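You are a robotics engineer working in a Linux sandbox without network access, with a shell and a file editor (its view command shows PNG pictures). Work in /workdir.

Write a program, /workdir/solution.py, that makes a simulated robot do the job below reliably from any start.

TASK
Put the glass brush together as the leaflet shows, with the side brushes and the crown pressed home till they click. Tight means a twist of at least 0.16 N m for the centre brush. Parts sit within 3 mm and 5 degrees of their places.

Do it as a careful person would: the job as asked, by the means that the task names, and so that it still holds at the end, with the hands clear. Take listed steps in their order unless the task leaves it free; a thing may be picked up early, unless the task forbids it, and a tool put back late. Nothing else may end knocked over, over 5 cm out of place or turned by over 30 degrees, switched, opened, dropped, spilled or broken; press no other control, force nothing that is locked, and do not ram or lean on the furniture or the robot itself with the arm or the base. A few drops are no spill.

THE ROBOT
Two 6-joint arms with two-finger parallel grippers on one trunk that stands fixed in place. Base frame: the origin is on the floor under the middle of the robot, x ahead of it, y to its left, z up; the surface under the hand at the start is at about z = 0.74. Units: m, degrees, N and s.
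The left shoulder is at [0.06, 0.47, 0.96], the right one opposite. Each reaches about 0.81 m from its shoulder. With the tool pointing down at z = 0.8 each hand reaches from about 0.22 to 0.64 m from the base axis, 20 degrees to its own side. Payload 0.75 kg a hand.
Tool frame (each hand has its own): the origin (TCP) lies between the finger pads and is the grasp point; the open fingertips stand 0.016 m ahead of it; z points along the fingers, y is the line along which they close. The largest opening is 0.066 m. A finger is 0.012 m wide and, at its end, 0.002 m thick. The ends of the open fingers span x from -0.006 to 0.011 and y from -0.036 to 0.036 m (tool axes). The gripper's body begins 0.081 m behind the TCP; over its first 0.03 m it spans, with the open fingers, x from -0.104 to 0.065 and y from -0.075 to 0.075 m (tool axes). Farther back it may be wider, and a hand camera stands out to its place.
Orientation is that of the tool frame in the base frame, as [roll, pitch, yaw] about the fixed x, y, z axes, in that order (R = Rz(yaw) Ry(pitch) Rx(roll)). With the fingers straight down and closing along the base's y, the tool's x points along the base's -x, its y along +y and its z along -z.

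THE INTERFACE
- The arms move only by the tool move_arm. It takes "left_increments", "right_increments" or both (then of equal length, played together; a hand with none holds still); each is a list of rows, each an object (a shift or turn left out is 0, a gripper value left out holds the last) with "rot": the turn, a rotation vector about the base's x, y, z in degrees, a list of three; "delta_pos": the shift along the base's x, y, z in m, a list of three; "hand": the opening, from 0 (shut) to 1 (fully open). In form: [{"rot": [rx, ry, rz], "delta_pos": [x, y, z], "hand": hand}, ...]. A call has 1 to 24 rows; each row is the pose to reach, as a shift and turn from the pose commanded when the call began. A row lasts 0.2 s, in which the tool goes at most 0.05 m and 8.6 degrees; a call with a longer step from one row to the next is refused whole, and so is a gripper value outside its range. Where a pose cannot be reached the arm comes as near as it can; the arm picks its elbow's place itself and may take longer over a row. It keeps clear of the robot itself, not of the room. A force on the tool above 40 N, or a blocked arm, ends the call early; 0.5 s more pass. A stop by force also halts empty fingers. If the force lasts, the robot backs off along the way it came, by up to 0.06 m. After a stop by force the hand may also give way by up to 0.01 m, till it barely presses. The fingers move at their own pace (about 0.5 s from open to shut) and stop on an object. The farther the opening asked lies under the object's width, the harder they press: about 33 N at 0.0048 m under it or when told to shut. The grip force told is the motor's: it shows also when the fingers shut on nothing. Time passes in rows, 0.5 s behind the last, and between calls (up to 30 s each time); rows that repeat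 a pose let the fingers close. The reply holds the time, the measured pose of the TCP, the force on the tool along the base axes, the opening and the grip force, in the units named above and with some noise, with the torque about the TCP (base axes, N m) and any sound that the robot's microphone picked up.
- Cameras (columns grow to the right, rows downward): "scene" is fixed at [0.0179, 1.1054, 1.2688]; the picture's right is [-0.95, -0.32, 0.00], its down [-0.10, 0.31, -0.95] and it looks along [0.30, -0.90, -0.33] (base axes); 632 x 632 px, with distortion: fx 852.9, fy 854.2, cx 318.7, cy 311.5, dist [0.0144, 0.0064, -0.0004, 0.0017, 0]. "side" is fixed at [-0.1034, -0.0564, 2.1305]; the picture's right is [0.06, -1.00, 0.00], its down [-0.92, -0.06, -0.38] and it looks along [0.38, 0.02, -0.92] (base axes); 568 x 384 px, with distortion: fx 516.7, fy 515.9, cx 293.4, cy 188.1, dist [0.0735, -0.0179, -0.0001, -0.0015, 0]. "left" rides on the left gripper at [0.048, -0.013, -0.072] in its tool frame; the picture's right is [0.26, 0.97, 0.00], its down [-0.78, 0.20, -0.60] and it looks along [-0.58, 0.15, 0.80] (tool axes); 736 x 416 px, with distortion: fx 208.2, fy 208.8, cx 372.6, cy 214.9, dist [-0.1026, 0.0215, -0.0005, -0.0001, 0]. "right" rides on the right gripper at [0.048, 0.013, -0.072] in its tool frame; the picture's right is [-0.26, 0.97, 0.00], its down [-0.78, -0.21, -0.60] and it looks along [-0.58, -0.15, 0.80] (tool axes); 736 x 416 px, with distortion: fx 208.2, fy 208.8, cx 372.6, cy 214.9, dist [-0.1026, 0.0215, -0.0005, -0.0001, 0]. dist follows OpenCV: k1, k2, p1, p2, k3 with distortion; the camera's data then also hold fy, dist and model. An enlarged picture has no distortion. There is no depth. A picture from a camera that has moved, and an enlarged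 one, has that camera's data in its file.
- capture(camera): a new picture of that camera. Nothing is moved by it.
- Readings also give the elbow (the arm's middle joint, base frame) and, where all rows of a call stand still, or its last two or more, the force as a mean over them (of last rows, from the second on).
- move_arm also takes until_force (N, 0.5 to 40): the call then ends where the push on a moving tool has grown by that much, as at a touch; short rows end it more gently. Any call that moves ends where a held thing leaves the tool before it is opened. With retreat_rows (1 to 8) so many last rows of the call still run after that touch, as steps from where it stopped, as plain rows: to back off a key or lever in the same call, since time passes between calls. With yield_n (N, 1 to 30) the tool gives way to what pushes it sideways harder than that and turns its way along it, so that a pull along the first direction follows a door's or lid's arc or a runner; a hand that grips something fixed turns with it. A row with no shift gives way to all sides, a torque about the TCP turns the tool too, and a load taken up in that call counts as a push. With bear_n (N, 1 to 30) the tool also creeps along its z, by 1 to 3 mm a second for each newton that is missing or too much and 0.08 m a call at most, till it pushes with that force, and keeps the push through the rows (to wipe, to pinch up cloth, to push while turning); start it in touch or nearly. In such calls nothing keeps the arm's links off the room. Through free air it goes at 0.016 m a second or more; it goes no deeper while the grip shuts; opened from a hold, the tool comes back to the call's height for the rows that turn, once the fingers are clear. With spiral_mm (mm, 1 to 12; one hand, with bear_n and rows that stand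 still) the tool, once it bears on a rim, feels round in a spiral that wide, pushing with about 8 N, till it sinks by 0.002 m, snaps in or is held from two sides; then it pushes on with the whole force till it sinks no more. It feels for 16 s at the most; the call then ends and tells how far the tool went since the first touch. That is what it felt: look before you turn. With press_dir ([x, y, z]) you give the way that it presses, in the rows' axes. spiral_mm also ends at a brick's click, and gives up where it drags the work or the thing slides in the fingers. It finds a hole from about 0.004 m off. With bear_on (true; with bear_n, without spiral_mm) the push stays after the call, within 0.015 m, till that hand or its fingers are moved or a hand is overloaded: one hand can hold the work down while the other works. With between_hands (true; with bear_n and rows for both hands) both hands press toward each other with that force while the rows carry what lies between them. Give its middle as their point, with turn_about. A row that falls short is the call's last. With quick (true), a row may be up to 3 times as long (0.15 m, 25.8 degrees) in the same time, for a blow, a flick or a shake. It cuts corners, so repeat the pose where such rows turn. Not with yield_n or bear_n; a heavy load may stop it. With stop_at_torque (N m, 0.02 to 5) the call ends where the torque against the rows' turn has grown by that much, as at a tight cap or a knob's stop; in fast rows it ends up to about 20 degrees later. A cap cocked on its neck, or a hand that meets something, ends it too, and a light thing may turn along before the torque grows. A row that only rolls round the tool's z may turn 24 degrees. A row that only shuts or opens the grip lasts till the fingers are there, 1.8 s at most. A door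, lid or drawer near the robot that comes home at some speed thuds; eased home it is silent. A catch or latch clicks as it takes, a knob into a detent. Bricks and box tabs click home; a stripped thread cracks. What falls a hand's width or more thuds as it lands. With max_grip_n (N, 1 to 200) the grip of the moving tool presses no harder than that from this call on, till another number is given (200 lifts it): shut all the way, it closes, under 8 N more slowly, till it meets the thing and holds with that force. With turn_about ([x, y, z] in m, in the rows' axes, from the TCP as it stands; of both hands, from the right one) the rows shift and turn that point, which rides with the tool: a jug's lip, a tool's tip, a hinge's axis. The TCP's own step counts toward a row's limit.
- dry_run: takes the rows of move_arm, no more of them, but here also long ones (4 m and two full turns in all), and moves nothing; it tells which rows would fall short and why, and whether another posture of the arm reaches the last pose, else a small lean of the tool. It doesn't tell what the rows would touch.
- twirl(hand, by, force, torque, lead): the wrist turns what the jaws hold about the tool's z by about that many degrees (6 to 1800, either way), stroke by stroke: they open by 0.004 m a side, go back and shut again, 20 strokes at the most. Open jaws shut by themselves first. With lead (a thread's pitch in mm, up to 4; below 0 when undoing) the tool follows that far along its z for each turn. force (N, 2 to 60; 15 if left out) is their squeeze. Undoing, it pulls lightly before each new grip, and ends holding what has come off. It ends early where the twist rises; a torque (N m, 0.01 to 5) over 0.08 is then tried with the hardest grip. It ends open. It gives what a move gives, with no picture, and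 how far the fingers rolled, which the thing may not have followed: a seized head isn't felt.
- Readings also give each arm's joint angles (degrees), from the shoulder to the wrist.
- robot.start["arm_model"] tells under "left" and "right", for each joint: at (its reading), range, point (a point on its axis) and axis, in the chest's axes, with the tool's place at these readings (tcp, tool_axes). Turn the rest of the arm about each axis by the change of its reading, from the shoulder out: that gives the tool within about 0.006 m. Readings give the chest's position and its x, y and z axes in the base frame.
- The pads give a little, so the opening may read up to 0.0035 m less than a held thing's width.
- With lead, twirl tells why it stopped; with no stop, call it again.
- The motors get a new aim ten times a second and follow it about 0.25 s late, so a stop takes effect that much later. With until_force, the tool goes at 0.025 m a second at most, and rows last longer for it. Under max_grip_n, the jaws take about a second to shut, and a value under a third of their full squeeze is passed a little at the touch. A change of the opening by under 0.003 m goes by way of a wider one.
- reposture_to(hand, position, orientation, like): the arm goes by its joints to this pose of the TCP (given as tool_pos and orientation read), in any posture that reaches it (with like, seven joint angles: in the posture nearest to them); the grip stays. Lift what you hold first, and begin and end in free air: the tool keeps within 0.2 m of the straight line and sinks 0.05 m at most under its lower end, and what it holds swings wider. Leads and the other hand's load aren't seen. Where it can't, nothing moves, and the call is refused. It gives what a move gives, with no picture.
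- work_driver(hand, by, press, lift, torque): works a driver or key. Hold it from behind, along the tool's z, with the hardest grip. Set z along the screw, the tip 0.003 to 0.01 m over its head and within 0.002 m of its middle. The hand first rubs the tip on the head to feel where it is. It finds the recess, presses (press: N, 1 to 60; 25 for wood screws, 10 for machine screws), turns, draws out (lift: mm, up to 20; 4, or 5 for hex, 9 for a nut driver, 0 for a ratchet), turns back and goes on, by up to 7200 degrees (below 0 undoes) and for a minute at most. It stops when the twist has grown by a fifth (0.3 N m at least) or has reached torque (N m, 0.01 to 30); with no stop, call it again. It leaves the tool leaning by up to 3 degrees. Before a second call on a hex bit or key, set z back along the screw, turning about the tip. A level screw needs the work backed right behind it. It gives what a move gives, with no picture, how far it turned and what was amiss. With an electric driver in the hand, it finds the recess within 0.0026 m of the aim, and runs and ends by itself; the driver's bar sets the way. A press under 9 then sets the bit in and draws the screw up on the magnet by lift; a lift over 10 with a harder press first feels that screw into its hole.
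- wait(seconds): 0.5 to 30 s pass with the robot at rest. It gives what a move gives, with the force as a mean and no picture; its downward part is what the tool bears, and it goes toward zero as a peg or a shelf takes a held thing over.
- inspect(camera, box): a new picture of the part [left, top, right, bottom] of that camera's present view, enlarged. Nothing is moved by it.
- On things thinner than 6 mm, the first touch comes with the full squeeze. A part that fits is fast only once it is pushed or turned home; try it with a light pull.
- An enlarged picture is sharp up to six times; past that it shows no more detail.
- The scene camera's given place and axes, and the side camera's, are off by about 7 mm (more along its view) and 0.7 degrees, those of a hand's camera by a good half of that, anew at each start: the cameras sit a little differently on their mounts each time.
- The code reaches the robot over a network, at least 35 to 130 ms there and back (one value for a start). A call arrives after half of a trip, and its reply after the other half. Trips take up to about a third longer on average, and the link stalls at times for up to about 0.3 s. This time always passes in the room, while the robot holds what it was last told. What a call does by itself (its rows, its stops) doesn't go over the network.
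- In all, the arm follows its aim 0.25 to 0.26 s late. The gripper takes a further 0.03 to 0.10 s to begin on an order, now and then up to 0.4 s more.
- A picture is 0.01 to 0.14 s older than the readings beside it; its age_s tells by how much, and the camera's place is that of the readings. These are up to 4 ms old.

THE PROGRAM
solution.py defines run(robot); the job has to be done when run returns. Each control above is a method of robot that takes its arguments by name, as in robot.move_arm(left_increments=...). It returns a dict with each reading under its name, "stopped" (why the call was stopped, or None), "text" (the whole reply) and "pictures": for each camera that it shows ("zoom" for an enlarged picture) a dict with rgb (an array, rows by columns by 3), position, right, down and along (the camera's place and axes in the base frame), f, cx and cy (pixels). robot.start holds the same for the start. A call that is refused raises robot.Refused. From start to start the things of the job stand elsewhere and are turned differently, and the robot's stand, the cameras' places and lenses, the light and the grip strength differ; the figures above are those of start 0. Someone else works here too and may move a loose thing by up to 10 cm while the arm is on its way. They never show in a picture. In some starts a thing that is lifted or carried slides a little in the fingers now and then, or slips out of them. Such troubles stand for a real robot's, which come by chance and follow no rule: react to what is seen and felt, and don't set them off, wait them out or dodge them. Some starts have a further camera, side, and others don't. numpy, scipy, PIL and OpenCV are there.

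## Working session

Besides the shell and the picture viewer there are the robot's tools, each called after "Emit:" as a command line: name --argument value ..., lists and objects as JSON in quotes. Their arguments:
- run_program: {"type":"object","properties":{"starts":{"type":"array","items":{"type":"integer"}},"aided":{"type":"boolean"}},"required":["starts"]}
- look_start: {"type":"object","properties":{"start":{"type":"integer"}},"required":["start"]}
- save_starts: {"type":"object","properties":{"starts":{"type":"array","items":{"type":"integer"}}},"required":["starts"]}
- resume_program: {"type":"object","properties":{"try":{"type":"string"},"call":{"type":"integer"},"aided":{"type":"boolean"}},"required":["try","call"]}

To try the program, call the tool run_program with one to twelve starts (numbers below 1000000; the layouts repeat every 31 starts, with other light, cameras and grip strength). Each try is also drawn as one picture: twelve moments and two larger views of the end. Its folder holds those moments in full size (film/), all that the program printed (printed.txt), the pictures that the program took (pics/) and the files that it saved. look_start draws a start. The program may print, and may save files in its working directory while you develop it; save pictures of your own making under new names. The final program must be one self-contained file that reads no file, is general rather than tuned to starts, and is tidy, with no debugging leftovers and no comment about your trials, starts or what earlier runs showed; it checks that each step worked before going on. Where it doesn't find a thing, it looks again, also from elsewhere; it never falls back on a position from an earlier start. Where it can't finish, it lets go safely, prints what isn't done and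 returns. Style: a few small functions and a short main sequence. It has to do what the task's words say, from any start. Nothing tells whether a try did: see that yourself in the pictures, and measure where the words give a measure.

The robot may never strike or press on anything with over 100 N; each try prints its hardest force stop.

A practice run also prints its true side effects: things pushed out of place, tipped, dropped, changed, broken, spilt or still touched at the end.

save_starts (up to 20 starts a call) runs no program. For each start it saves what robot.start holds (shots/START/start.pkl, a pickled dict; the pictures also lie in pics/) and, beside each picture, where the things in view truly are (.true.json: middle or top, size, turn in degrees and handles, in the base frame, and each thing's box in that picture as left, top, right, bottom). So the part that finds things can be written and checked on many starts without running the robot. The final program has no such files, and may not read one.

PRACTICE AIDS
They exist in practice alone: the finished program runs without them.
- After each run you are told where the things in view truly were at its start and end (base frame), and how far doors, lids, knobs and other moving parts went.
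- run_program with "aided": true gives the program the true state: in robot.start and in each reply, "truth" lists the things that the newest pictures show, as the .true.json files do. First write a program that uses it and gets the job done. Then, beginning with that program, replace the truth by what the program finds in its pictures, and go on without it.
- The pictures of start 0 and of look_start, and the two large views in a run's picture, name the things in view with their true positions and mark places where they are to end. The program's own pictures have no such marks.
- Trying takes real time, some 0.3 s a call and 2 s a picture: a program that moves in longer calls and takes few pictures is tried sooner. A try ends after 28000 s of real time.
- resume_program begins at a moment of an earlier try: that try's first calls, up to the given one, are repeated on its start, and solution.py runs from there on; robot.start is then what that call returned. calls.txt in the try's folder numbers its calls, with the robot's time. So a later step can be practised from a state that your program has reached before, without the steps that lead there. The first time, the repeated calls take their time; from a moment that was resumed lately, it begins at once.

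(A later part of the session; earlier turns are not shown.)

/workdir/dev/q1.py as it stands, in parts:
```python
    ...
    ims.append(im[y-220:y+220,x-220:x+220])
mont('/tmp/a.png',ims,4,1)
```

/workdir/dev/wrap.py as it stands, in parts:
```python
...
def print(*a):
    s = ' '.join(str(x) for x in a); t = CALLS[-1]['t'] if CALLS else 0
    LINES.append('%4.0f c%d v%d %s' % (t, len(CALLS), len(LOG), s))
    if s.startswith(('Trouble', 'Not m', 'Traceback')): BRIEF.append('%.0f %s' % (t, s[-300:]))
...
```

View /workdir/runs/036_start25/film.png

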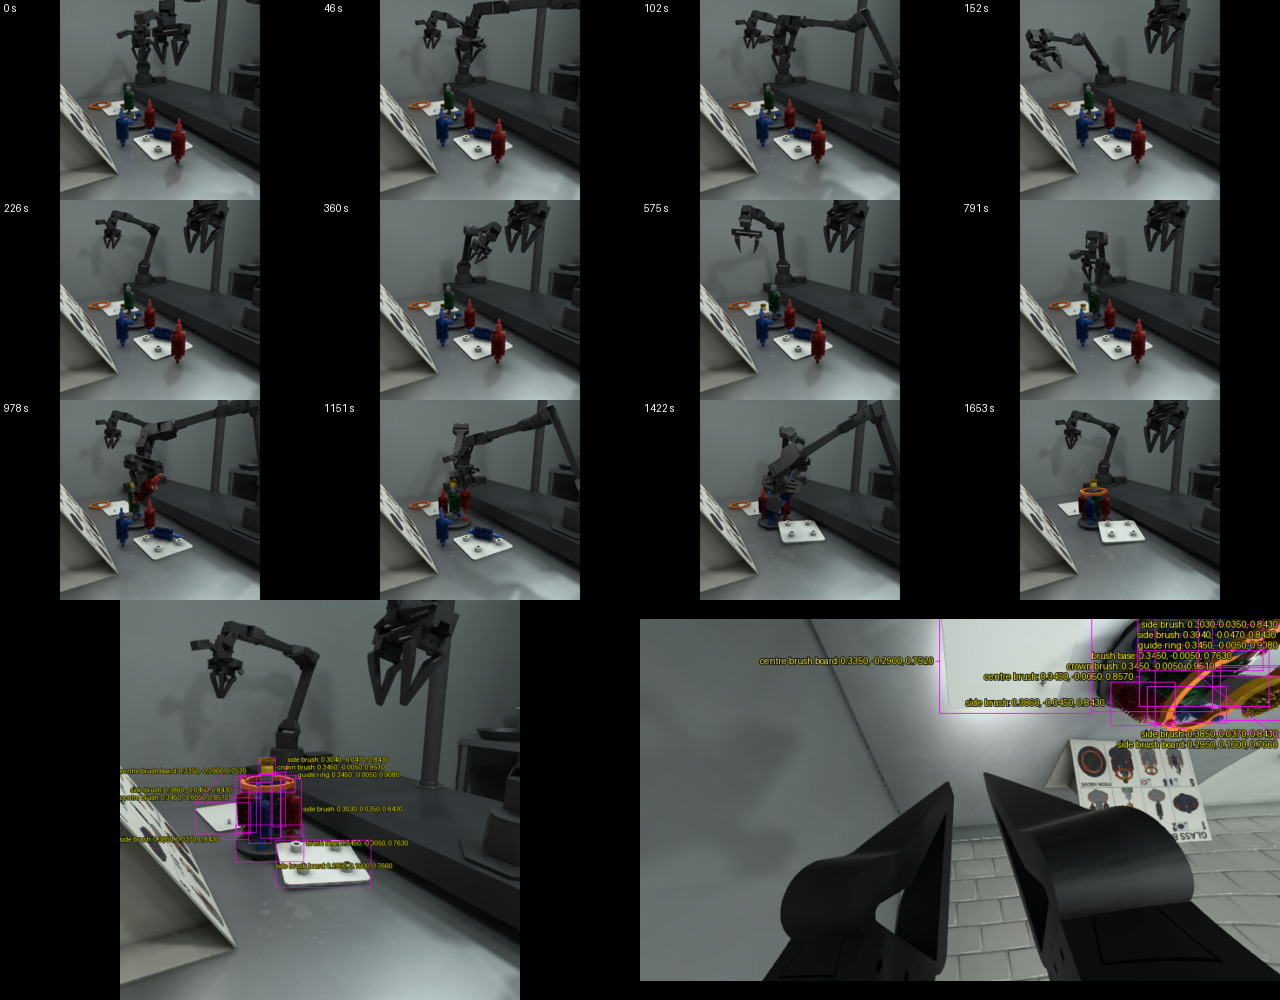

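View /workdir/runs/036_start29/film.png

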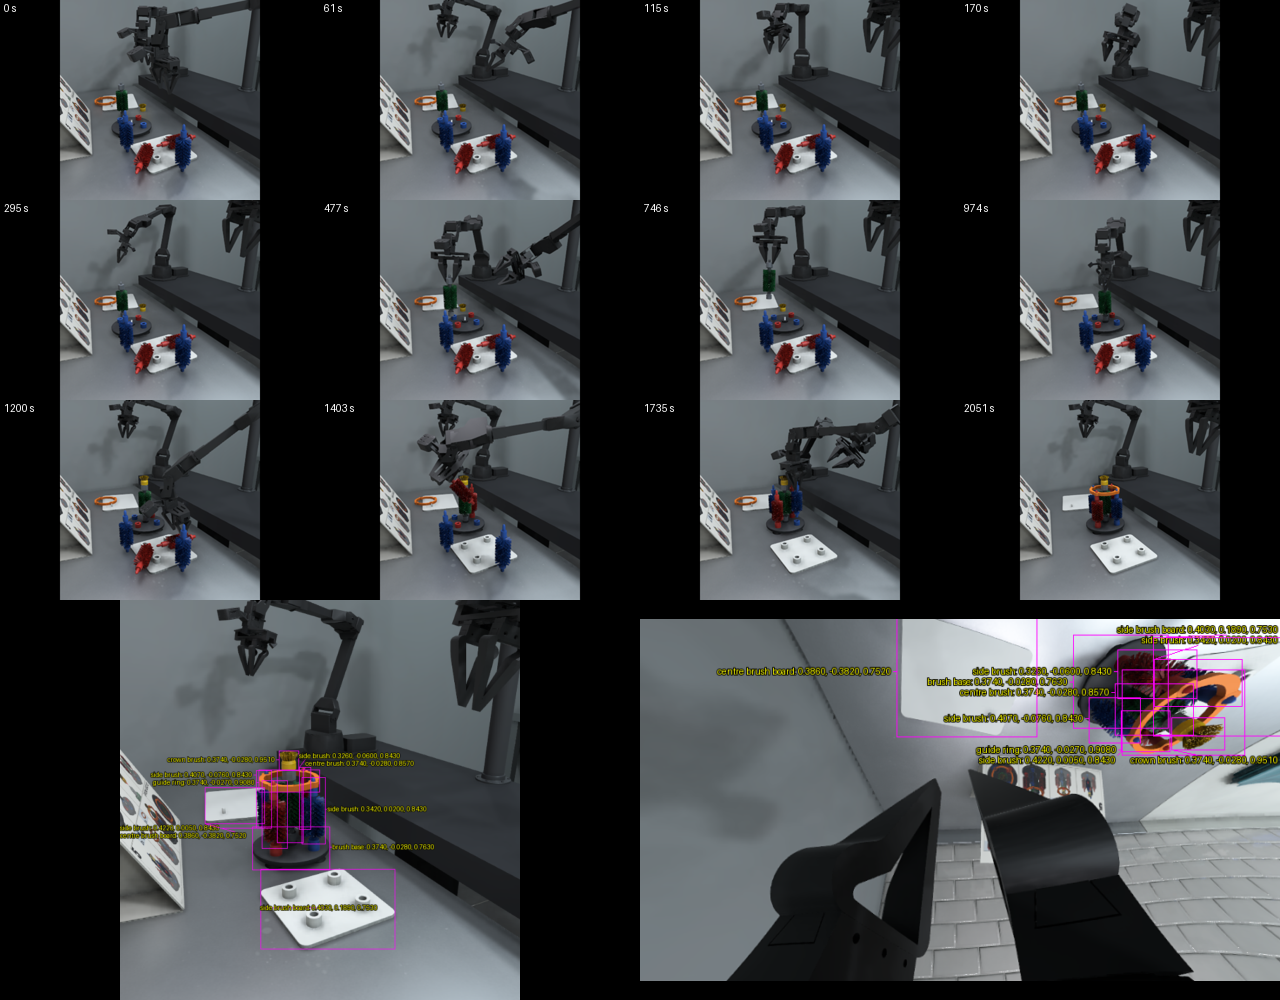

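```bash
cd /workdir; wc -l runs/036_start25/calls.txt; head -5 runs/036_start25/calls.txt | cut -c1-300; ls runs/036_start25/pics | wc -l; ls runs/036_start25/pics | tail -60; cat /tmp/r.py
```

```text
581 runs/036_start25/calls.txt
1 3.7 s move_arm
2 9.1 s move_arm
3 13.1 s move_arm
4 18.6 s move_arm
5 19.6 s move_arm
226
452_zoom.json
452_zoom.png
456_zoom.json
456_zoom.png
466_zoom.json
466_zoom.png
471_zoom.json
471_zoom.png
486_zoom.json
486_zoom.png
490_zoom.json
490_zoom.png
496_zoom.json
496_zoom.png
499_zoom.json
499_zoom.png
503_zoom.json
503_zoom.png
513_zoom.json
513_zoom.png
517_zoom.json
517_zoom.png
530_zoom.json
530_zoom.png
533_zoom.json
533_zoom.png
538_zoom.json
538_zoom.png
540_zoom.json
540_zoom.png
544_zoom.json
544_zoom.png
553_zoom.json
553_zoom.png
556_zoom.json
556_zoom.png
560_zoom.json
560_zoom.png
576_zoom.json
576_zoom.png
579_zoom.json
579_zoom.png
591_zoom.json
591_zoom.png
595_zoom.json
595_zoom.png
600_zoom.json
600_zoom.png
603_zoom.json
603_zoom.png
607_zoom.json
607_zoom.png
617_zoom.json
617_zoom.png
622_zoom.json
622_zoom.png
634_zoom.json
634_zoom.png
638_zoom.json
638_zoom.png
from lib import *
run=sys.argv[1]; a,b=int(sys.argv[2]),int(sys.argv[3])
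C=pickle.load(open(f'runs/{run}/calls.pkl','rb'))
for i in range(a,b):
    c=C[i]; rows=list(c['options'].values())[0]
    print(i,c['side'],'t%.0f'%c['t'],len(rows),'q',c['q']/DEG,'aim-q',(c['aim']-c['q'])/DEG,'F',c['force'],'M',c['moment'],'w%.1f'%(c['width']*1e3),c['grip'],c['stopped'], [l for l in c['text'].split('\n') if 'heard' in l])
```

```bash
cd /workdir; cat src/g_work.py
```

```text
# ---------------------------------------------------------------- taking, passing and putting down

def check_base(cell, views):
    if not refit(cell, cell.base, views, resting_guesses(cell.base, cell.base.pose)):
        raise Trouble('the base has moved')


def locate(cell, arm, thing):
    expected = thing.middle()
    cell.park(cell.other(arm))
    if not find(cell, cell.look(arm, thing), thing, 0.4):
        thing.pose = None
        cell.loose.remove(thing)
    if thing.pose is None or norm(thing.middle() - expected) > 25 * MM:
        raise Trouble(f'the {thing.name} is not where it was seen')


def reach_in(cell, arm, T):
    """Takes the open hand to its grasp; if something stops it short, notes that place and backs off."""
    with contextlib.suppress(Trouble):
        arm.glide(T, 3, 8 * MM)
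    if (inv(T) @ arm.tool())[2, 3] < -5 * MM:
        STATE(arm, 'snag', T)
        tips = apply(arm.tool(), np.array([(0, side * arm.gap / 2, 18 * MM) for side in (-1, 1)]))
        cell.snags += [tip for tip in tips if tip[2] < TABLE + 0.06]
        arm.ease()
        back_off(arm, arm.gap)
        raise Trouble(f'something is in the way of the {arm.side} hand')


def close_on(cell, arm, thing, grasp, T):
    """Brings the open hand before a part, sees that it is still there, and grips it."""
    arm.gap = spread(thing, grasp.width)
    cell.approach(arm, T @ shift(z=-BACK))
    views = [cell.snap(arm, thing.marks())]
    fit = Fit(views, thing.shape, thing.pose, (1, 1, 1, 0.2, 0.2, 0.5), 5, cell.beside(thing))
    SEEN(thing, views, fit)
    if fit.score < 0.36 and fit.count > 30:
        raise Trouble(f'the {thing.name} has moved')
    T, thing.pose = fit.pose @ inv(thing.pose) @ T, fit.pose
    reach_in(cell, arm, T)
    grip = inv(arm.tool()) @ thing.pose
    width = arm.grip(0)
    STATE(arm, 'grip', T)
    if not grasp.width - 6 * MM < width < grasp.width + 9 * MM:
        back_off(arm, spread(thing, max(width, grasp.width)))
        raise Trouble(f'the fingers missed the {thing.name}')
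    arm.held, arm.grasp, arm.width, arm.mounts = thing, grip, width, grasp.mounts


def back_off(arm, gap):
    arm.held = None
    arm.grip(gap)
    arm.glide(arm.tool() @ shift(z=-BACK), pace=8 * MM)


def let_go(arm):
    arm.ease()
    back_off(arm, spread(arm.held, arm.width) - 2 * MM)


def take(cell, thing, seat=None):
    """Picks a part up with a grasp that leads on to its seat; returns the arm, or None if there is no way."""
    locate(cell, plan(cell, thing, seat)[1] or cell.arms[int(thing.middle()[1] < 0)], thing)
    _, arm, grasp, T = plan(cell, thing, seat)
    if arm:
        cell.park(cell.other(arm))
        DEBUG('take', thing.name, arm.side, round(np.arccos(-grasp.pose[2, 2]) / DEG), grasp.mounts)
        close_on(cell, arm, thing, grasp, T)
        arm.glide(shift(z=50 * MM) @ T, pace=8 * MM)
        cell.withdraw(arm)
    return arm


def make_room(cell, thing):
    """Puts aside the nearest loose part that can be taken."""
    others = [other for other in cell.loose if other is not thing]
    for other in sorted(others, key=lambda other: other.distance(thing.marks()).min())[:3]:
        arm = take(cell, other)
        if arm:
            return put_down(cell, arm)


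def measure_held(cell, arm, also=()):
    """The free hand looks how a part lies in the other one, where it may have slid or swung."""
    thing, pads = arm.held, arm.tool() @ shift(z=8 * MM)
    slips = [pads @ turn('y', swing * DEG) @ shift(x * MM, 0, z * MM) @ inv(pads)
             for x, z in ((0, 0), (0, 10), (10, 0), (-10, 0)) for swing in (0, 10, -10, 22, -22, 40, -40)]
    for _ in range(2):
        if not arm.holds():
            raise Trouble(f'the {thing.name} has slipped out')
        views = cell.look(cell.other(arm), thing, also)
        if refit(cell, thing, views, [(slip @ thing.pose, (6, 6, 6, 4, 4, 3)) for slip in slips]):
            arm.grasp = inv(arm.tool()) @ thing.pose
            return views
    put_down(cell, arm)
    raise Trouble(f'the {thing.name} is not seen in the hand')


def hand_over(cell, giver, seat):
    thing, taker = giver.held, cell.other(giver)
    grasp = heir(mountings(cell, thing, seat), giver, thing, inv(giver.grasp))[1]
    if not grasp:
        put_down(cell, giver)
        raise Trouble(f'the {taker.side} hand cannot take the {thing.name} over')
    DEBUG('pass', round(np.arccos(-grasp.pose[2, 2]) / DEG))
    giving, taking = meeting(cell, giver, grasp)
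    cell.park(taker)
    cell.travel(giver, giving)
    measure_held(cell, giver)
    close_on(cell, taker, thing, grasp, nearest(thing.pose @ spins(thing) @ grasp.pose, taker.tool(taking)))
    let_go(giver)
    cell.park(giver)
    return taker


def put_down(cell, arm):
    """Sets a held part low on a free spot of the table: a short one upright, a long one so that it rolls sideways."""
    thing, gap, count = arm.held, spread(arm.held, arm.width), 5000
    yaw, tilt, roll = random.uniform(-1, 1, (3, count)) * np.array([[180], [80], [12]]) * DEG
    T = turn('z', yaw) @ turn('y', tilt) @ turn('x', np.pi + roll)
    skin = np.vstack([cell.load(arm), finger_balls(gap)])
    T[:, 2, 3] = TABLE - (T[:, 2, :3] @ skin[:, :3].T - skin[:, 3]).min(1)
    T[:, :2, 3] = random.uniform((0.28, -0.45), (0.52, 0.45), (count, 2))
    places = T @ arm.grasp
    points = apply(places, apply(inv(thing.pose), thing.marks()))
    free = np.min([other.distance(points) for other in cell.beside(thing)] + [cell.room(points, 0)], axis=(0, 2))
    lean = np.arccos(places[:, 2, 2].clip(-1, 1))
    fall = along(places, thing.length / 2)[:, 2] - TABLE + 0.1 * (thing.length < 0.1) * lean
    costs = strain(cell, arm, thing, T, gap, 50 * MM) + 0.08 / np.maximum(free, 1e-9) + 60 * fall
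    costs += 3 * abs(T[:, 1, 3]) + 2 * abs(places[:, 1, 2])
    if costs.min() > 100:
        raise Trouble(f'no spot to put the {thing.name} down')
    DEBUG('put down', places[costs.argmin()][:3, 2:].T, 'cost %.1f' % costs.min())
    cell.park(cell.other(arm))
    cell.approach(arm, shift(z=40 * MM) @ T[costs.argmin()])
    arm.glide(T[costs.argmin()], pace=4 * MM, learn=0)
    let_go(arm)


# ---------------------------------------------------------------- mounting

STROKE_STEP = 7.2


def seat_of(cell, step):
    return cell.base.pose @ shift(*step.seat)


def above_seat(cell, thing, step):
    """How high a part stands over its seat; infinite if it is beside it or askew."""
    T = inv(seat_of(cell, step)) @ thing.pose
    askew = norm(along(T, thing.length / 2)[:2]) > 3.5 * MM or abs(T[2, 2]) < np.cos(4 * DEG)
    return np.inf if askew else along(T, thing.length / 2)[2] - thing.length / 2


def press(arm, T, clicks):
    """Leans on the part from the shoulder, newton by newton, till it is home; tells if it is."""
    for _ in range(10 if clicks else 4):
        if arm.clicked if clicks else arm.tool()[2, 3] < T[2, 3] + 1.5 * MM:
            return True
        if arm.command([arm.aim + SHOULDER * norm(chain(arm.q)[2][:2, 3]) * DEG], rest=2):
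            break
        STATE(arm, 'press', T)
    return arm.clicked or arm.tool()[2, 3] < T[2, 3] + (1 if clicks else 6) * MM


def dip(arm, T):
    """Lowers a held part through a tool pose by the shoulder alone, whose arc is steady; tells if it got by."""
    q, foot = arm.solve(T), arm.grasp[:3, 3]
    sink = SHOULDER / norm(apply(inv(arm.mount) @ T, foot)[:2])
    for _ in range(10):
        arm.glide(arm.tool(q - 5 * MM * sink))
        crossing = arm.q + sink * apply(arm.tool() - T, foot)[2]
        miss = norm(apply(arm.tool(crossing) - T, foot))
        DEBUG('   miss %.1f' % (miss / MM), (arm.tool() - T)[:3, 3] / MM)
        if miss < 0.7 * MM and norm(arm.q - q + 5 * MM * sink) < 1 * DEG:
            break
    arm.drive([crossing + depth * MM * sink for depth in (-2, 1, 4, 7)], learn=0)
    STATE(arm, 'dip', T)
    return arm.tool()[2, 3] < T[2, 3] - 2.5 * MM


def set_in(cell, arm, step):
    """Carries the held part over its seat, lines it up by the other hand's pictures, and sets it home."""
    thing, hover = arm.held, shift(z=step.entry + 18 * MM)
    for attempt in range(6):
        options = seat_of(cell, step) @ spins(thing) @ inv(arm.grasp)
        costs = strain(cell, arm, thing, options, spread(thing, arm.width), 45 * MM) + winding(arm, options)
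        if costs.min() == np.inf:
            break
        T = options[np.argmin(costs + (attempt > 0) * norm(options - arm.tool(), axis=(1, 2)))]
        cell.park(cell.other(arm))
        cell.approach(arm, hover @ T)
        check_base(cell, measure_held(cell, arm, [cell.base.marks(seat_of(cell, step)[:3, 3])]))
        T = nearest(seat_of(cell, step) @ spins(thing) @ inv(arm.grasp), arm.tool())
        if leeway(arm.solve(T)) < 0 or norm((hover @ T - arm.tool())[:2, 3]) > 12 * MM:
            continue
        arm.clicked = False
        for miss in np.r_[[[0, 0]], random.normal(0, 0.8 * MM, (2, 2))]:
            if dip(arm, shift(*miss, step.entry) @ T):
                arm.glide(T, pace=3 * MM, learn=0)
                STATE(arm, 'down', T)
                if arm.tool()[2, 3] < T[2, 3] + step.entry - 4 * MM and press(arm, T, step.clicks):
                    return let_go(arm)
                break
        arm.ease()
        arm.glide(hover @ T, pace=4 * MM)
    put_down(cell, arm)
    raise Trouble(f'the {thing.name} does not go in')


def push_home(cell, thing, step):
    """Grips a part that stands in its seat and presses it home."""
    for _, arm, grasp in mountings(cell, thing, thing.pose)[:1]:
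        cell.park(cell.other(arm))
        close_on(cell, arm, thing, grasp, easiest(cell, arm, thing, thing.pose, grasp, 45 * MM)[1])
        arm.clicked = False
        press(arm, shift(z=-above_seat(cell, thing, step)) @ arm.tool(), step.clicks)
        let_go(arm)
        return arm
    raise Trouble(f'no hand can press the {thing.name} home')


def check_seat(cell, thing, step, arm):
    """Looks if a part that was let go sits on its seat."""
    views = cell.look(arm, thing, [cell.base.marks(thing.middle())])
    check_base(cell, views)
    slack = (1, 1, 5, 5, 5, 1) if thing.name == 'guide ring' else (1, 1, 5, 0.7, 0.7, 1)
    thing.pose = seat_of(cell, step)
    seen = refit(cell, thing, views, [(thing.pose, slack), (shift(z=6 * MM) @ thing.pose, slack)], 6)
    DEBUG('  above seat %.1f' % (above_seat(cell, thing, step) / MM))
    if not seen or above_seat(cell, thing, step) > (1.5 if thing.name == 'centre brush' else 2.5) * MM:
        raise Trouble(f'the {thing.name} is not on its seat')


def stroke_plan(cell, brush):
    """The arm and the tool's poses, about the base's middle, of the longest easy clockwise stroke."""
    turns, options = turn('z', np.arange(0, -360, -STROKE_STEP) * DEG), []
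    holds = [grasp for tilt in (0, 10, 20, 30, 45) for grasp in grasps(186 + tilt / 6, 29, 6, [tilt])]
    for arm, grasp in itertools.product(cell.arms, holds):
        ways = turns @ grasp.pose @ shift(2 * MM)
        costs = strain(cell, arm, brush, shift(*cell.base.pose[:3, 3]) @ ways, OPEN, 0)
        for count in (19, 14, 10):
            worst = np.max([np.roll(costs, -k) for k in range(count)], axis=0)
            options.append((worst.min() + grasp.cost + 9 / count, arm, np.roll(ways, -worst.argmin(), 0)[:count]))
    cost, arm, way = min(options, key=lambda option: option[0])
    if cost == np.inf:
        raise Trouble('no hand can turn the centre brush')
    DEBUG('strokes', arm.side, round(np.arccos(-way[0, 2, 2]) / DEG), len(way))
    return arm, way


def grip_head(cell, arm, brush, height, way):
    """Sees where the base has got to and grips the centre brush's head; returns the joints' stroke from there."""
    arm.glide(shift(*cell.base.pose[:3, 3]) @ way[0])
    whole = cell.base.joined(brush, height * UP)
    views = [cell.snap(arm, cell.base.marks())]
    fit = best_fit(views, whole.shape, resting_guesses(whole, whole.pose))
    SEEN(whole, views, fit)
    if fit.score < 0.4:
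        raise Trouble('the base has moved')
    cell.base.pose, brush.pose = fit.pose, fit.pose @ shift(z=height)
    way = shift(*along(fit.pose, 0.18) - 0.18 * UP) @ way
    for _ in range(3):
        arm.glide(way[0], 4, 8 * MM)
        if 24 * MM < arm.grip(0) < 34 * MM:
            DEBUG('  grip err', (arm.tool() - way[0])[:3, 3] / MM)
            return arm.solve(shift(z=(arm.tool() - way[0])[2, 3] - 0.5 * MM) @ way)
        arm.grip(OPEN)
    back_off(arm, OPEN)
    raise Trouble('the fingers missed the centre brush')


def tighten(arm, path):
    """Turns on in small steps, bearing down, till the twist is well over what is asked; tells if it is."""
    twists = []
    for q in np.vstack([between(a, b, 2 * DEG) for a, b in zip(path[:4], path[1:5])]):
        arm.drive([q], 0, True)
        twists.append(arm.twisting())
        DEBUG('   tighten', 'M %.2f' % twists[-1], 'F', arm.read('force'), (q - arm.q) / DEG, 'w%.1f' % (arm.read('width') / MM))
        if twists[-1] > TIGHT_PEAK or sum(twists[-8:]) / 8 > TIGHT_MEAN:
            return True
    return False


def screw_home(cell, brush):
    """Turns the centre brush in, stroke by stroke, and tightens it once its twist has ended a stroke.

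    Near the thread's end the hand bears down, so that the base does not turn along. It tightens
    with the forearm unrolled, where bearing down does not push the base aside.
    """
    arm, way = stroke_plan(cell, brush)
    unrolled = abs(arm.solve(shift(*cell.base.pose[:3, 3]) @ way[1:-3])[:, 3]).argmin()
    start, turned, stopped, arm.gap = (inv(cell.base.pose) @ brush.pose)[2, 3], 0, False, OPEN
    cell.park(cell.other(arm))
    cell.approach(arm, shift(*cell.base.pose[:3, 3]) @ way[0] @ shift(z=-BACK))
    while turned < 5 * 360:
        left = max(start - PITCH * turned / 360 - SCREWED_HOME, 0)
        path = grip_head(cell, arm, brush, SCREWED_HOME + left, way[unrolled:] if stopped else way)
        if stopped and tighten(arm, path):
            arm.ease()
            back_off(arm, OPEN)
            return arm
        if stopped:
            stopped = False
        elif left < 0.9 * MM:
            stopped = arm.drive(path[1:], 0, True, stop_at_torque=0.22) or arm.twisting() > 0.22
        else:
            stopped = arm.drive(path[1:], 0, stop_at_torque=0.15)
        turned += STROKE_STEP * max(norm(path - arm.q, axis=1).argmin(), 1)
        DEBUG('  stroke %.0f left %.1f' % (turned, left / MM), 'M %.2f' % arm.twisting(), 'F', arm.read('force'), str(stopped)[:20])
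        arm.ease()
        arm.grip(OPEN)
    back_off(arm, OPEN)
    raise Trouble('the centre brush does not get tight')


def choose(cell, step):
    """The loose part for a step; of two alike, the one that leaves the easier way for both."""
    parts = [part for part in cell.loose if part.name == step.name]
    if not parts:
        raise Trouble(f'the {step.name} is not found')
    opposite = cell.base.pose @ shift(*step.seat * (-1, -1, 1))
    return min(parts, key=lambda part: -1 if above_seat(cell, part, step) < step.entry or len(parts) == 1 else
               plan(cell, part, seat_of(cell, step))[0]
               + sum(min(plan(cell, other, opposite)[0], 5) for other in parts if other is not part))


def bring(cell, step):
    """Gets a step's part into its seat from whatever state it is in; returns it and the arm that did it."""
    for arm in cell.arms:
        if arm.held and arm.held.name != step.name:
            put_down(cell, arm)
    arm = next((arm for arm in cell.arms if arm.held), None)
    thing = arm.held if arm else choose(cell, step)
    if not arm and above_seat(cell, thing, step) < step.entry - 4 * MM:
        return thing, push_home(cell, thing, step)
    arm = arm or take(cell, thing, seat_of(cell, step))
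    if not arm:
        make_room(cell, thing)
        raise Trouble(f'no hand could get at the {thing.name}')
    if not arm.mounts:
        arm = hand_over(cell, arm, seat_of(cell, step))
    set_in(cell, arm, step)
    return thing, arm


def mount(cell, step):
    """Does one step of the leaflet and checks it."""
    thing, arm = bring(cell, step)
    cell.park(arm)
    check_seat(cell, thing, step, cell.other(arm))
    if step.clicks and not arm.clicked:
        check_seat(cell, thing, step, push_home(cell, thing, step))
    if thing.name == 'centre brush':
        step = step._replace(seat=np.array([0, 0, SCREWED_HOME]))
        check_seat(cell, thing, step, screw_home(cell, thing))
    cell.base = cell.base.joined(thing, step.seat)
    cell.loose.remove(thing)
    cell.parts.remove(thing)


# ---------------------------------------------------------------- the job

def regain(cell):
    """After a trouble: sees what the hands still hold, brings them clear and looks the table over."""
    for arm in cell.arms:
        if arm.held and (not arm.holds() or cell.other(arm).held and not arm.mounts):
            back_off(arm, spread(arm.held, arm.width))
    for arm in cell.arms:
        cell.park(arm)
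    survey(cell)


def persist(cell, action, recovery, tries):
    for attempt in range(tries):
        try:
            if attempt:
                recovery(cell)
            return action(cell)
        except (Trouble, cell.robot.Refused) as trouble:
            print(f'Trouble: {trouble}.')
    raise Trouble('giving up')


def retire(cell):
    for arm in cell.arms:
        if arm.held and arm.holds():
            put_down(cell, arm)
    for arm in cell.arms:
        cell.park(arm)


def run(robot):
    cell, steps = Cell(robot), list(STEPS)
    try:
        persist(cell, calibrate, retire, 3)
        persist(cell, survey, retire, 2)
        while steps:
            persist(cell, lambda cell: mount(cell, steps[0]), regain, 8)
            print(f'The {steps.pop(0).name} is mounted.')
    except Trouble:
        print('Not mounted:', ', '.join(step.name for step in steps))
    with contextlib.suppress(Trouble):
        persist(cell, retire, lambda cell: None, 3)
```

```bash
cd /workdir; awk '$2>1130 && $2<1440' runs/036_start25/calls.txt | awk '$4!="move_arm"' ; echo; awk '$2>280 && $2<490' runs/036_start29/calls.txt | tr '\n' ';'; ls runs/036_start29/pics | grep png | head -50 | tr '\n' ' '; cat runs/036_start25/pics/452_zoom.json
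```

```text
414 1145.5 s inspect
418 1158.8 s inspect
433 1191.3 s inspect
437 1204.8 s inspect
442 1228.6 s inspect
445 1239.5 s inspect
449 1252.5 s inspect
459 1276.4 s inspect
462 1287.1 s inspect
475 1323.7 s inspect
478 1335.0 s inspect
482 1350.6 s inspect
484 1356.2 s inspect
488 1367.6 s inspect
497 1396.9 s inspect
500 1407.2 s inspect
504 1416.4 s inspect

91 294.9 s move_arm;92 295.0 s inspect;93 300.5 s move_arm;94 303.9 s move_arm;95 304.0 s inspect;96 310.0 s move_arm;97 315.4 s move_arm;98 316.2 s move_arm;99 316.2 s inspect;100 321.7 s move_arm;101 321.8 s inspect;102 325.3 s move_arm;103 325.4 s inspect;104 331.0 s move_arm;105 336.3 s move_arm;106 339.7 s move_arm;107 339.8 s inspect;108 345.5 s move_arm;109 349.1 s move_arm;110 353.4 s move_arm;111 353.4 s inspect;112 358.9 s move_arm;113 363.7 s move_arm;114 363.8 s inspect;115 366.5 s move_arm;116 366.6 s inspect;117 372.2 s move_arm;118 375.0 s move_arm;119 375.1 s inspect;120 379.1 s move_arm;121 379.1 s inspect;122 383.8 s move_arm;123 383.9 s inspect;124 390.0 s move_arm;125 392.4 s move_arm;126 392.4 s inspect;127 398.0 s move_arm;128 403.4 s move_arm;129 403.4 s inspect;130 408.6 s move_arm;131 414.1 s move_arm;132 415.9 s move_arm;133 415.9 s inspect;134 421.9 s move_arm;135 427.3 s move_arm;136 428.9 s move_arm;137 428.9 s inspect;138 435.3 s move_arm;139 438.9 s move_arm;140 440.9 s move_arm;141 440.9 s inspect;142 443.2 s move_arm;143 444.6 s move_arm;144 446.0 s move_arm;145 447.4 s move_arm;146 450.0 s move_arm;147 455.5 s move_arm;148 456.6 s move_arm;149 458.0 s move_arm;150 463.8 s move_arm;151 465.9 s move_arm;152 466.0 s inspect;153 471.7 s move_arm;154 477.1 s move_arm;155 479.1 s move_arm;156 479.1 s inspect;157 489.2 s move_arm;000_left.png 000_right.png 000_scene.png 000_side.png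 011_left.png 017_right.png 021_zoom.png 025_zoom.png 029_zoom.png 035_zoom.png 038_zoom.png 042_zoom.png 045_zoom.png 048_zoom.png 054_zoom.png 058_zoom.png 062_zoom.png 066_zoom.png 070_zoom.png 074_zoom.png 076_zoom.png 080_zoom.png 084_zoom.png 089_zoom.png 094_left.png 096_left.png 100_left.png 103_left.png 108_right.png 112_right.png 114_right.png 118_right.png 122_zoom.png 125_zoom.png 130_zoom.png 132_zoom.png 134_zoom.png 139_zoom.png 143_zoom.png 147_zoom.png 149_zoom.png 152_zoom.png 155_zoom.png 157_zoom.png 160_zoom.png 164_zoom.png 168_zoom.png 173_zoom.png 177_zoom.png 189_zoom.png {"position": [0.4811, 0.223, 0.9508], "right": [0.673, -0.7318, -0.1068], "down": [0.0392, -0.1089, 0.9933], "along": [-0.7385, -0.6727, -0.0446], "f": 363.6, "cx": 393.7, "cy": 417.4, "age_s": 0.043}
```

```bash
cd /workdir; cat src/f_route.py; cat src/d_cell.py
```

```text
# ---------------------------------------------------------------- grasps and routes

Grasp = namedtuple('Grasp', 'pose width cost mounts')
BACK = 35 * MM
DETOUR = 8  # the cost of putting a part down to take it anew


def grasps(height, width, depth, tilts, mounts=True, out=0, turns=(0,)):
    """Grasps at a height on a part's axis (mm), with the tool leaning away from that axis by the tilts."""
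    return [Grasp(turn('z', a * DEG) @ shift(0, out * MM, height * MM) @ turn('y', tilt * DEG) @ turn('x', np.pi)
                  @ turn('z', flip) @ shift(-2 * MM, 0, -depth * MM), width * MM, abs(tilt) / 90 * mounts, mounts)
            for tilt in tilts for flip in (0, np.pi) for a in turns]


TILTS = np.r_[0:50:5, 50:91:10]
SIDE_GRASPS = grasps(129, 18, 8, TILTS) + grasps(66, 45, 9, range(50, 131, 10), False)
SIDE_GRASPS += [grasp._replace(cost=0.5) for z in (44, 90) for grasp in grasps(z, 45, 9, range(60, 121, 15), False)]
GRASPS = {
    'centre brush': grasps(153, 29, 7, TILTS) + grasps(80, 53, 9, range(50, 131, 10), False),
    'crown': grasps(8, 30, 12, TILTS) + grasps(8, 30, 12, range(100, 161, 15), False),
    'red brush': SIDE_GRASPS,
    'blue brush': SIDE_GRASPS,
    'guide ring': grasps(6, 10, 12, range(-40, 41, 10), out=58, turns=(25, 35, 45, 55, 65)),
}


def spins(thing):
    """The turns about its axis that leave a part as it was."""
    return turn('z', np.arange(0, 360, 90 if thing.name == 'guide ring' else 6) * DEG)


def spread(thing, width):
    """How far the fingers open to pass round a part."""
    return min(width + (12 if thing.name == 'guide ring' else 18) * MM, OPEN)


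def strain(cell, arm, thing, T, gap, rise):
    """How hard it is to work at these tool poses: to be there, back off and rise; infinite if impossible."""
    q = arm.solve(np.array([T, T @ shift(z=-BACK), shift(z=rise) @ T]))
    roll = abs(T[..., 2, 1])
    slack = np.where(roll < 0.72, leeway(q).min(0), -1)
    free, reached = np.full(slack.shape, -1.0), slack > 1 * DEG
    if reached.any():
        free[reached] = cell.clearance(arm, q[:, reached], gap, ignore=thing, floor=TABLE - 4 * MM).min(0)
    return np.where(free > 0, 4 * DEG / abs(slack) + 2 * MM / abs(free) + 12 * roll * (roll > 0.3), np.inf)


def winding(arm, T):
    """A small cost for tool poses that twist the wrist far."""
    return 0.02 * abs(arm.solve(T)[:, [3, 5]]).sum(1)


def easiest(cell, arm, thing, place, grasp, rise):
    """The strain and the tool's pose for the best turn of a grasp about a part that is at a place."""
    T = place @ spins(thing) @ grasp.pose
    costs = strain(cell, arm, thing, T, spread(thing, grasp.width), rise)
    costs += 0.5 * (1 + T[:, 2, 2]) * (place[2, 2] < 0.9) + winding(arm, T)
    return costs.min(), T[costs.argmin()]


def mountings(cell, thing, seat):
    """The arms and grasps that can set a part on its seat, with their costs, the best first."""
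    found = [(grasp.cost + easiest(cell, arm, thing, seat, grasp, 45 * MM)[0], arm, grasp)
             for arm in cell.arms for grasp in GRASPS[thing.name] if grasp.mounts]
    return sorted((each for each in found if each[0] < np.inf), key=lambda each: each[0])


def free_turns(thing, held_at, grasp):
    """The tool poses of a grasp, in the part's frame, that keep clear of a hand that holds it already."""
    T = spins(thing)[::3] @ grasp.pose
    ours, theirs = (np.vstack([finger_balls(gap), PALM_BALLS]) for gap in (OPEN, spread(thing, grasp.width)))
    gaps = [cdist(apply(held_at, ours[:, :3]), apply(each, theirs[:, :3])) - theirs[:, 3] - ours[:, 3:] for each in T]
    return T[np.min(gaps, axis=(1, 2)) > 18 * MM]


def heir(ends, giver, thing, held_at):
    """The cost and the grasp with which the other hand best takes a part over, if it can."""
    return next(((cost + 0.7, grasp) for cost, arm, grasp in ends
                 if arm is not giver and len(free_turns(thing, held_at, grasp)) > 3), (DETOUR, None))


def plan(cell, thing, seat):
    """The best way to a seat (or just aside): its cost, and the arm, grasp and tool pose that take the part."""
    ends, routes = [] if seat is None else mountings(cell, thing, seat), [(np.inf, None, None, None)]
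    for arm, grasp in itertools.product(cell.arms, GRASPS[thing.name]):
        cost, T = easiest(cell, arm, thing, thing.pose, grasp, 50 * MM)
        if cost < np.inf:
            direct = [onward for onward, who, how in ends if who is arm and how is grasp]
            passed = DETOUR if grasp.mounts else grasp.cost + heir(ends, arm, thing, grasp.pose)[0]
            onward = min(direct, default=passed)
            routes.append((cost + onward, arm, grasp, T))
    return min(routes, key=lambda route: route[0])


def meeting(cell, giver, grasp):
    """The joint angles of both arms at which the other hand can take a held part by this grasp."""
    taker, thing, count = cell.other(giver), giver.held, 20000
    places = frames(unit(random.normal(0, 1, (count, 3)) + UP), random.normal(0, 1, (count, 3)))
    places[:, :3, 3] = random.uniform((0.25, -0.2, 0.88), (0.45, 0.2, 1.1), (count, 3))
    places = places[leeway(giver.solve(places @ inv(giver.grasp))) > 12 * DEG][:1500]
    giving, turns = giver.solve(places @ inv(giver.grasp)), free_turns(thing, inv(giver.grasp), grasp)
    taking = taker.solve(places[:, None] @ turns)
    slack = np.minimum(leeway(giving)[:, None], leeway(taking))
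    merit = np.minimum(slack, 25 * DEG) + (0.2 * places[:, 2, 2] - 0.5 * places[:, 2, 3])[:, None]
    for i, j in zip(*np.unravel_index(np.argsort(-merit, axis=None)[:400], merit.shape)):
        (ours, sizes), (theirs, radii) = giver.balls(giving[i]), taker.balls(taking[i, j], spread(thing, grasp.width))
        free = min(cell.clearance(giver, giving[i], load=cell.load(giver)),
                   cell.clearance(taker, taking[i, j], ignore=thing))
        if slack[i, j] > 10 * DEG and free > 50 * MM and (cdist(ours, theirs) - radii - sizes[:, None]).min() > 17 * MM:
            return giving[i], taking[i, j]
    raise Trouble(f'the hands cannot meet to pass the {thing.name}')


# ---------------------------------------------------------------- the room, paths and looks

LEAN = 30 * DEG
LOW, HIGH = TABLE + 0.015, TABLE + 0.2
WALL = 0.628


class Thing:
    def __init__(self, name, place, shape=None):
        self.name, self.shape, self.pose = name, shape or SHAPES[name], place
        self.length = max(size[3] for _, size in self.shape)
        self.radius = max(norm(size[:2]) + size[4:6].max() for _, size in self.shape)

    def joined(self, part, seat):
        """This thing with a part on it at a seat (x, y, z)."""
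        offset = np.r_[seat, seat[2], 0, 0, 0, 0]
        return Thing(self.name, self.pose, self.shape + [(colour, size + offset) for colour, size in part.shape])

    def middle(self):
        return along(self.pose, self.length / 2)

    def balls(self):
        """Small balls on the thing's skin, in its own frame."""
        rings = [(x, y, z, max(r0, r1)) for _, (x, y, z0, z1, r0, r1, _, _) in self.shape
                 for z in np.linspace(z0, z1, 2 + int((z1 - z0) / 0.03))]
        return np.array([(x + r * np.cos(a), y + r * np.sin(a), z, 0) for x, y, z, r in rings
                         for a in np.linspace(0, 2 * np.pi, 2 + int(r / 0.003), endpoint=False)])

    def marks(self, near=None):
        """A few points of the thing's skin in the room, if wished only those near a point."""
        points = apply(self.pose, self.balls()[:, :3])
        if near is not None:
            points = points[norm(points - near, axis=1) < 0.12]
        return points[np.linspace(0, len(points) - 1, 12).astype(int)]

    def distance(self, points, place=None, colour=None):
        """How far points lie from the thing (roughly, where they are far from it)."""
        local, half = apply(inv(self.pose if place is None else place), points), self.length / 2
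        far = np.maximum(norm(local[..., :2], axis=-1) - self.radius, abs(local[..., 2] - half) - half)
        near = far < 0.08
        sizes = np.array([size for own, size in self.shape if colour in (None, own)])
        p, (x, y, z0, z1, r0, r1, bore, _) = local[near][:, None], sizes.T
        r = np.hypot(p[..., 0] - x, p[..., 1] - y)
        radial = np.maximum(r - np.maximum(r0, r1), np.where(bore > 0, bore - r, -1))
        axial = np.maximum(z0 - p[..., 2], p[..., 2] - z1)
        inside = np.minimum(np.maximum(radial, axial), 0)
        far[near] = (np.hypot(np.maximum(radial, 0), np.maximum(axial, 0)) + inside).min(-1)
        return far


def bounds(points):
    middle = (points.min(0) + points.max(0)) / 2
    return middle, norm(points - middle, axis=1).max()


def between(a, b, step=5 * DEG):
    """Evenly spaced joint angles from a (left out) to b."""
    d = abs(b - a)
    return np.linspace(a, b, 2 + int(max(d[:3].sum() * 1.2, norm(d)) / step))[1:]


def frames(forward, side):
    """Rotations whose z points forward and whose y lies towards the side."""
    x = unit(np.cross(side, forward))
    T = np.zeros(x.shape[:-1] + (4, 4)) + np.eye(4)
    T[..., :3, 0], T[..., :3, 1], T[..., :3, 2] = x, np.cross(unit(forward), x), unit(forward)
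    return T


class Cell:
    """The two arms and all that is known of the things around them."""

    def __init__(self, robot):
        self.robot, self.reading = robot, dict(robot.start)
        self.arms = [Arm(robot, side, self.reading) for side in ('left', 'right')]
        self.parts = [Thing(step.name, None) for step in STEPS]
        self.base, self.loose, self.floor = None, [], HIGH
        self.leaflet, self.leaflet_width = shift(0.5, 0, TABLE), 2.0
        self.walls, self.snags = (-WALL, WALL), []

    @property
    def things(self):
        return [self.base] * bool(self.base) + self.loose

    def beside(self, thing):
        return [other for other in self.things if other is not thing]

    def other(self, arm):
        return self.arms[arm is self.arms[0]]

    def load(self, arm):
        if arm.held:
            balls = arm.held.balls()
            return np.c_[apply(arm.grasp, balls[:, :3]), balls[:, 3]]

    def from_leaflet(self, points):
        back, across, up = np.moveaxis(apply(inv(self.leaflet), points), -1, 0)
        before = up * np.sin(LEAN) - back * np.cos(LEAN)
        return np.max([before, abs(across) - self.leaflet_width / 2, up - 0.27], axis=0)

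    def room(self, points, floor):
        """How far points lie from the table, the walls, the robot's stand, the leaflet and what the fingers met."""
        x, y, z = np.moveaxis(points, -1, 0)
        stand = np.maximum(x - 0.2, z - 0.85)
        shoulders = np.maximum(np.hypot(x - 0.06, abs(y) - 0.47) - 0.09, z - 0.98)
        fixed = [z - floor, y - self.walls[0], self.walls[1] - y, stand, shoulders, self.from_leaflet(points)]
        return np.min(fixed + [norm(points - snag, axis=-1) - 11 * MM for snag in self.snags], axis=0)

    def clearance(self, arm, q, gap=None, load=None, ignore=None, floor=None):
        """How near the arm and its load come to things and to the room, at each of these joint angles."""
        points, radii = arm.balls(q, gap, load)
        free = self.room(points, floor or self.floor)
        for thing in self.things:
            if thing not in (ignore, arm.held):
                free = np.minimum(free, thing.distance(points))
        return (free - radii).min(-1)

    def apart(self, arm, q, load=None):
        """How near the arm and its load come to the other arm as that stands now."""
        points, radii = arm.balls(q, None, load)
        theirs, sizes = self.other(arm).balls(self.other(arm).q)
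        free = np.ones(points.shape[:-1])
        near = ((points > theirs.min(0) - 0.17) & (points < theirs.max(0) + 0.17)).all(-1)
        free[near] = (cdist(points[near], theirs) - sizes).min(-1, initial=1)
        return (free - radii).min(-1)

    def freedom(self, arm, q):
        load = self.load(arm)
        return np.minimum(self.clearance(arm, q, load=load), self.apart(arm, q, load) - 10 * MM)

    def path(self, arm, goal, margin=25 * MM):
        """A free way for the joints, straight or by way of postures in between."""
        start = arm.q
        ends = self.freedom(arm, np.array([start, goal])) - 2 * MM

        def free(a, b):
            way = between(a, b, 3 * DEG)
            gone = [norm(way - end, axis=1) for end in (start, goal)]
            need = np.minimum(margin, np.minimum(ends[0] + 0.03 * gone[0], ends[1] + 0.03 * gone[1]))
            return all((self.freedom(arm, way[k]) > need[k]).all() for k in np.s_[2::4, :])

        if free(start, goal):
            return between(start, goal)
        mix = random.uniform(0, 1, (400, 1)).round() * 0.8 + random.uniform(0, 0.2, (400, 6))
        mix[::2] = random.uniform(0, 1, (200, 1))
        vias = start + mix * (goal - start) + random.normal(0, 1, (400, 6)) * random.uniform(0.05, 0.7, (400, 1))
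        vias = vias[leeway(vias) > 0]
        vias = vias[self.freedom(arm, vias) > margin]
        trees = [[], []]
        for via in vias[np.argsort(norm(vias - start, axis=1) + norm(vias - goal, axis=1))][:120]:
            for k, end in enumerate((start, goal)):
                if free(end, via):
                    trees[k].append(via)
                    for link in trees[1 - k][::-1][:4]:
                        if free(via, link):
                            corners = [start] + [via, link][::1 - 2 * k] + [goal]
                            return np.vstack([between(a, b) for a, b in zip(corners, corners[1:])])
        raise Trouble(f'no free way for the {arm.side} arm')

    def travel(self, arm, goal):
        way = np.vstack([arm.q, self.path(arm, goal)])
        slowness = np.clip(40 * MM / np.maximum(self.freedom(arm, way), 1 * MM), 1, 3).round().astype(int)
        steps = [np.linspace(a, b, 1 + max(m, n))[1:] for a, b, m, n in zip(way, way[1:], slowness, slowness[1:])]
        arm.drive(np.vstack(steps))

    def staging(self, arm, T):
        """The freest pose near a tool pose from which a straight way leads to it."""
        offsets = np.r_[[0 * UP], unit(random.normal(0, 1, (60, 3)) + UP) * random.uniform(0.02, 0.07, (60, 1))]
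        q = arm.solve(np.array([[shift(*s * offset) @ T for offset in offsets] for s in (0.15, 0.35, 0.65, 1)]))
        free = self.freedom(arm, q)
        usable = (leeway(q) > min(3 * DEG, leeway(q[0, 0]))).all(0) & (free > free[0, 0] - 1 * MM).all(0)
        merit = np.minimum(free[-1], 35 * MM) - 0.05 * norm(offsets, axis=1)
        return shift(*offsets[np.argmax(np.where(usable, merit, -1))]) @ T

    def approach(self, arm, T):
        self.travel(arm, arm.solve(self.staging(arm, T)))
        arm.glide(T)

    def park(self, arm):
        goal = np.array([np.sign(arm.shoulder[1, 3]) * -15, -25, 105, 0, 85, 0]) * DEG
        if norm(arm.q - goal) > 5 * DEG:
            self.withdraw(arm)
            self.travel(arm, goal)

    def withdraw(self, arm):
        if self.freedom(arm, arm.q) < 25 * MM:
            arm.glide(self.staging(arm, arm.tool()))

    def viewpoints(self, arm, target, distance, count=3000):
        """Free postures in which the hand's camera looks past the fingers at a point."""
        forward = unit(random.normal(0, 1, (count, 3)) - 0.6 * UP)
        T = frames(forward, random.normal(0, 1, (count, 3))) @ turn('y', 5 * DEG)
        T[:, :3, 3] = target - forward * random.uniform(*distance, (count, 1)) - T[:, :3, :3] @ arm.eye[:3, 3]
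        q = arm.solve(T)
        q = q[(leeway(q) > 3 * DEG) & (forward[:, 2] < 0)][:400]
        q = q[(self.freedom(arm, q) > 30 * MM) & (self.apart(arm, q) > 60 * MM)]
        if not len(q):
            raise Trouble(f'the {arm.side} hand finds no place to look from')
        return q

    def best_view(self, arm, thing, points, earlier):
        """The posture that shows most of some points at a thing, from another side than the earlier views."""
        middle, radius = bounds(points)
        q = self.viewpoints(arm, middle, np.array([0.13, 0.25]) + 0.8 * radius + 0.7 * (self.floor - LOW), 8000)
        eyes = arm.tool(q) @ arm.eye
        arm.camera.pose = np.eye(4)
        seen = arm.camera.project(apply(inv(eyes), points))[1]
        sight = points + np.linspace(0.08, 0.6, 8)[:, None, None, None] * (eyes[:, None, :3, 3] - points)
        for other in self.things:
            seen &= (other is thing) | (other.distance(sight).min(0) > 2 * MM)
        middles, radii = self.other(arm).balls(self.other(arm).q)
        seen &= (cdist(sight.reshape(-1, 3), middles[::2]) > 1.2 * radii[::2]).all(1).reshape(8, len(q), -1).all(0)
        rays = eyes[:, :3, 3] - middle
        alike = [abs(unit(rays) @ unit(view.pose[:3, 3] - middle)) for view in earlier]
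        alike.append(abs(unit(rays) @ thing.pose[:3, 2]) * (1 if thing.length > thing.radius else 0.8))
        effort = 0.08 * norm(q - arm.q, axis=1) + 2 * norm(rays, axis=1)
        return q[np.argmax(2 * seen.mean(1) - np.max(alike, 0) ** 3 - effort)]

    def look(self, arm, thing, also=()):
        """Two enlarged pictures of a thing, and of further points, from different sides."""
        points, views = np.vstack([thing.marks(), *also]), []
        for _ in range(2):
            self.travel(arm, self.best_view(arm, thing, points, views))
            views.append(self.snap(arm, points))
        return views

    def snap(self, arm, points=None):
        """A picture from the hand's camera, enlarged around some points if they are given."""
        if points is None:
            picture = self.robot.capture(camera=arm.side)['pictures'][arm.side]
        else:
            arm.camera.pose = arm.tool() @ arm.eye
            around = np.repeat(points, 30, 0) + 0.04 * unit(random.normal(0, 1, (30 * len(points), 3)))
            corners = arm.camera.pixels(around)
            low = np.clip(corners.min(0), 0, arm.camera.size - 60)
            high = np.clip(corners.max(0), low + 60, arm.camera.size)
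            picture = self.robot.inspect(camera=arm.side, box=[int(v) for v in (*low, *high)])['pictures']['zoom']
        view = View(picture)
        view.arm, view.pose = arm, arm.camera_pose(view.told)
        ours, theirs = (np.column_stack(each.balls(each.q)) for each in (arm, self.other(arm)))
        view.hide(finger_pieces(ours) + finger_pieces(theirs) + list(theirs[54:, None]))
        return view
```

```bash
cd /workdir; cat > /tmp/m.py <<'E'
import sys,glob,cv2,numpy as np
run,t0,t1=sys.argv[1],float(sys.argv[2]),float(sys.argv[3])
calls=[l.split() for l in open(f'runs/{run}/calls.txt') if l[0].isdigit()]
ins=[c for c in calls if c[3] in('inspect','capture')]
pics=sorted(p for p in glob.glob(f'runs/{run}/pics/*.png') if not p.split('/')[-1].startswith('000'))
print(len(ins),len(pics))
ims=[]
for c,p in zip(ins,pics):
    if t0<=float(c[1])<=t1:
        im=cv2.imread(p); s=380/max(im.shape[:2]); im=cv2.resize(im,None,fx=s,fy=s,interpolation=cv2.INTER_AREA)
        o=np.zeros((380,380,3),np.uint8); o[:im.shape[0],:im.shape[1]]=im
        cv2.putText(o,f'{c[0]} {c[1]}s {p[-12:-4]}',(4,18),0,0.6,(0,255,255),2); ims.append(o)
n=int(sys.argv[4]) if len(sys.argv)>4 else 5
while len(ims)%n: ims.append(np.zeros((380,380,3),np.uint8))
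cv2.imwrite(sys.argv[5] if len(sys.argv)>5 else '/tmp/a.png',np.vstack([np.hstack(ims[i:i+n]) for i in range(0,len(ims),n)]))
E
python3 /tmp/m.py 036_start25 1140 1420 5 /tmp/a.png; python3 /tmp/m.py 036_start29 290 480 5 /tmp/b.png
```

```text
109 109
148 148
```

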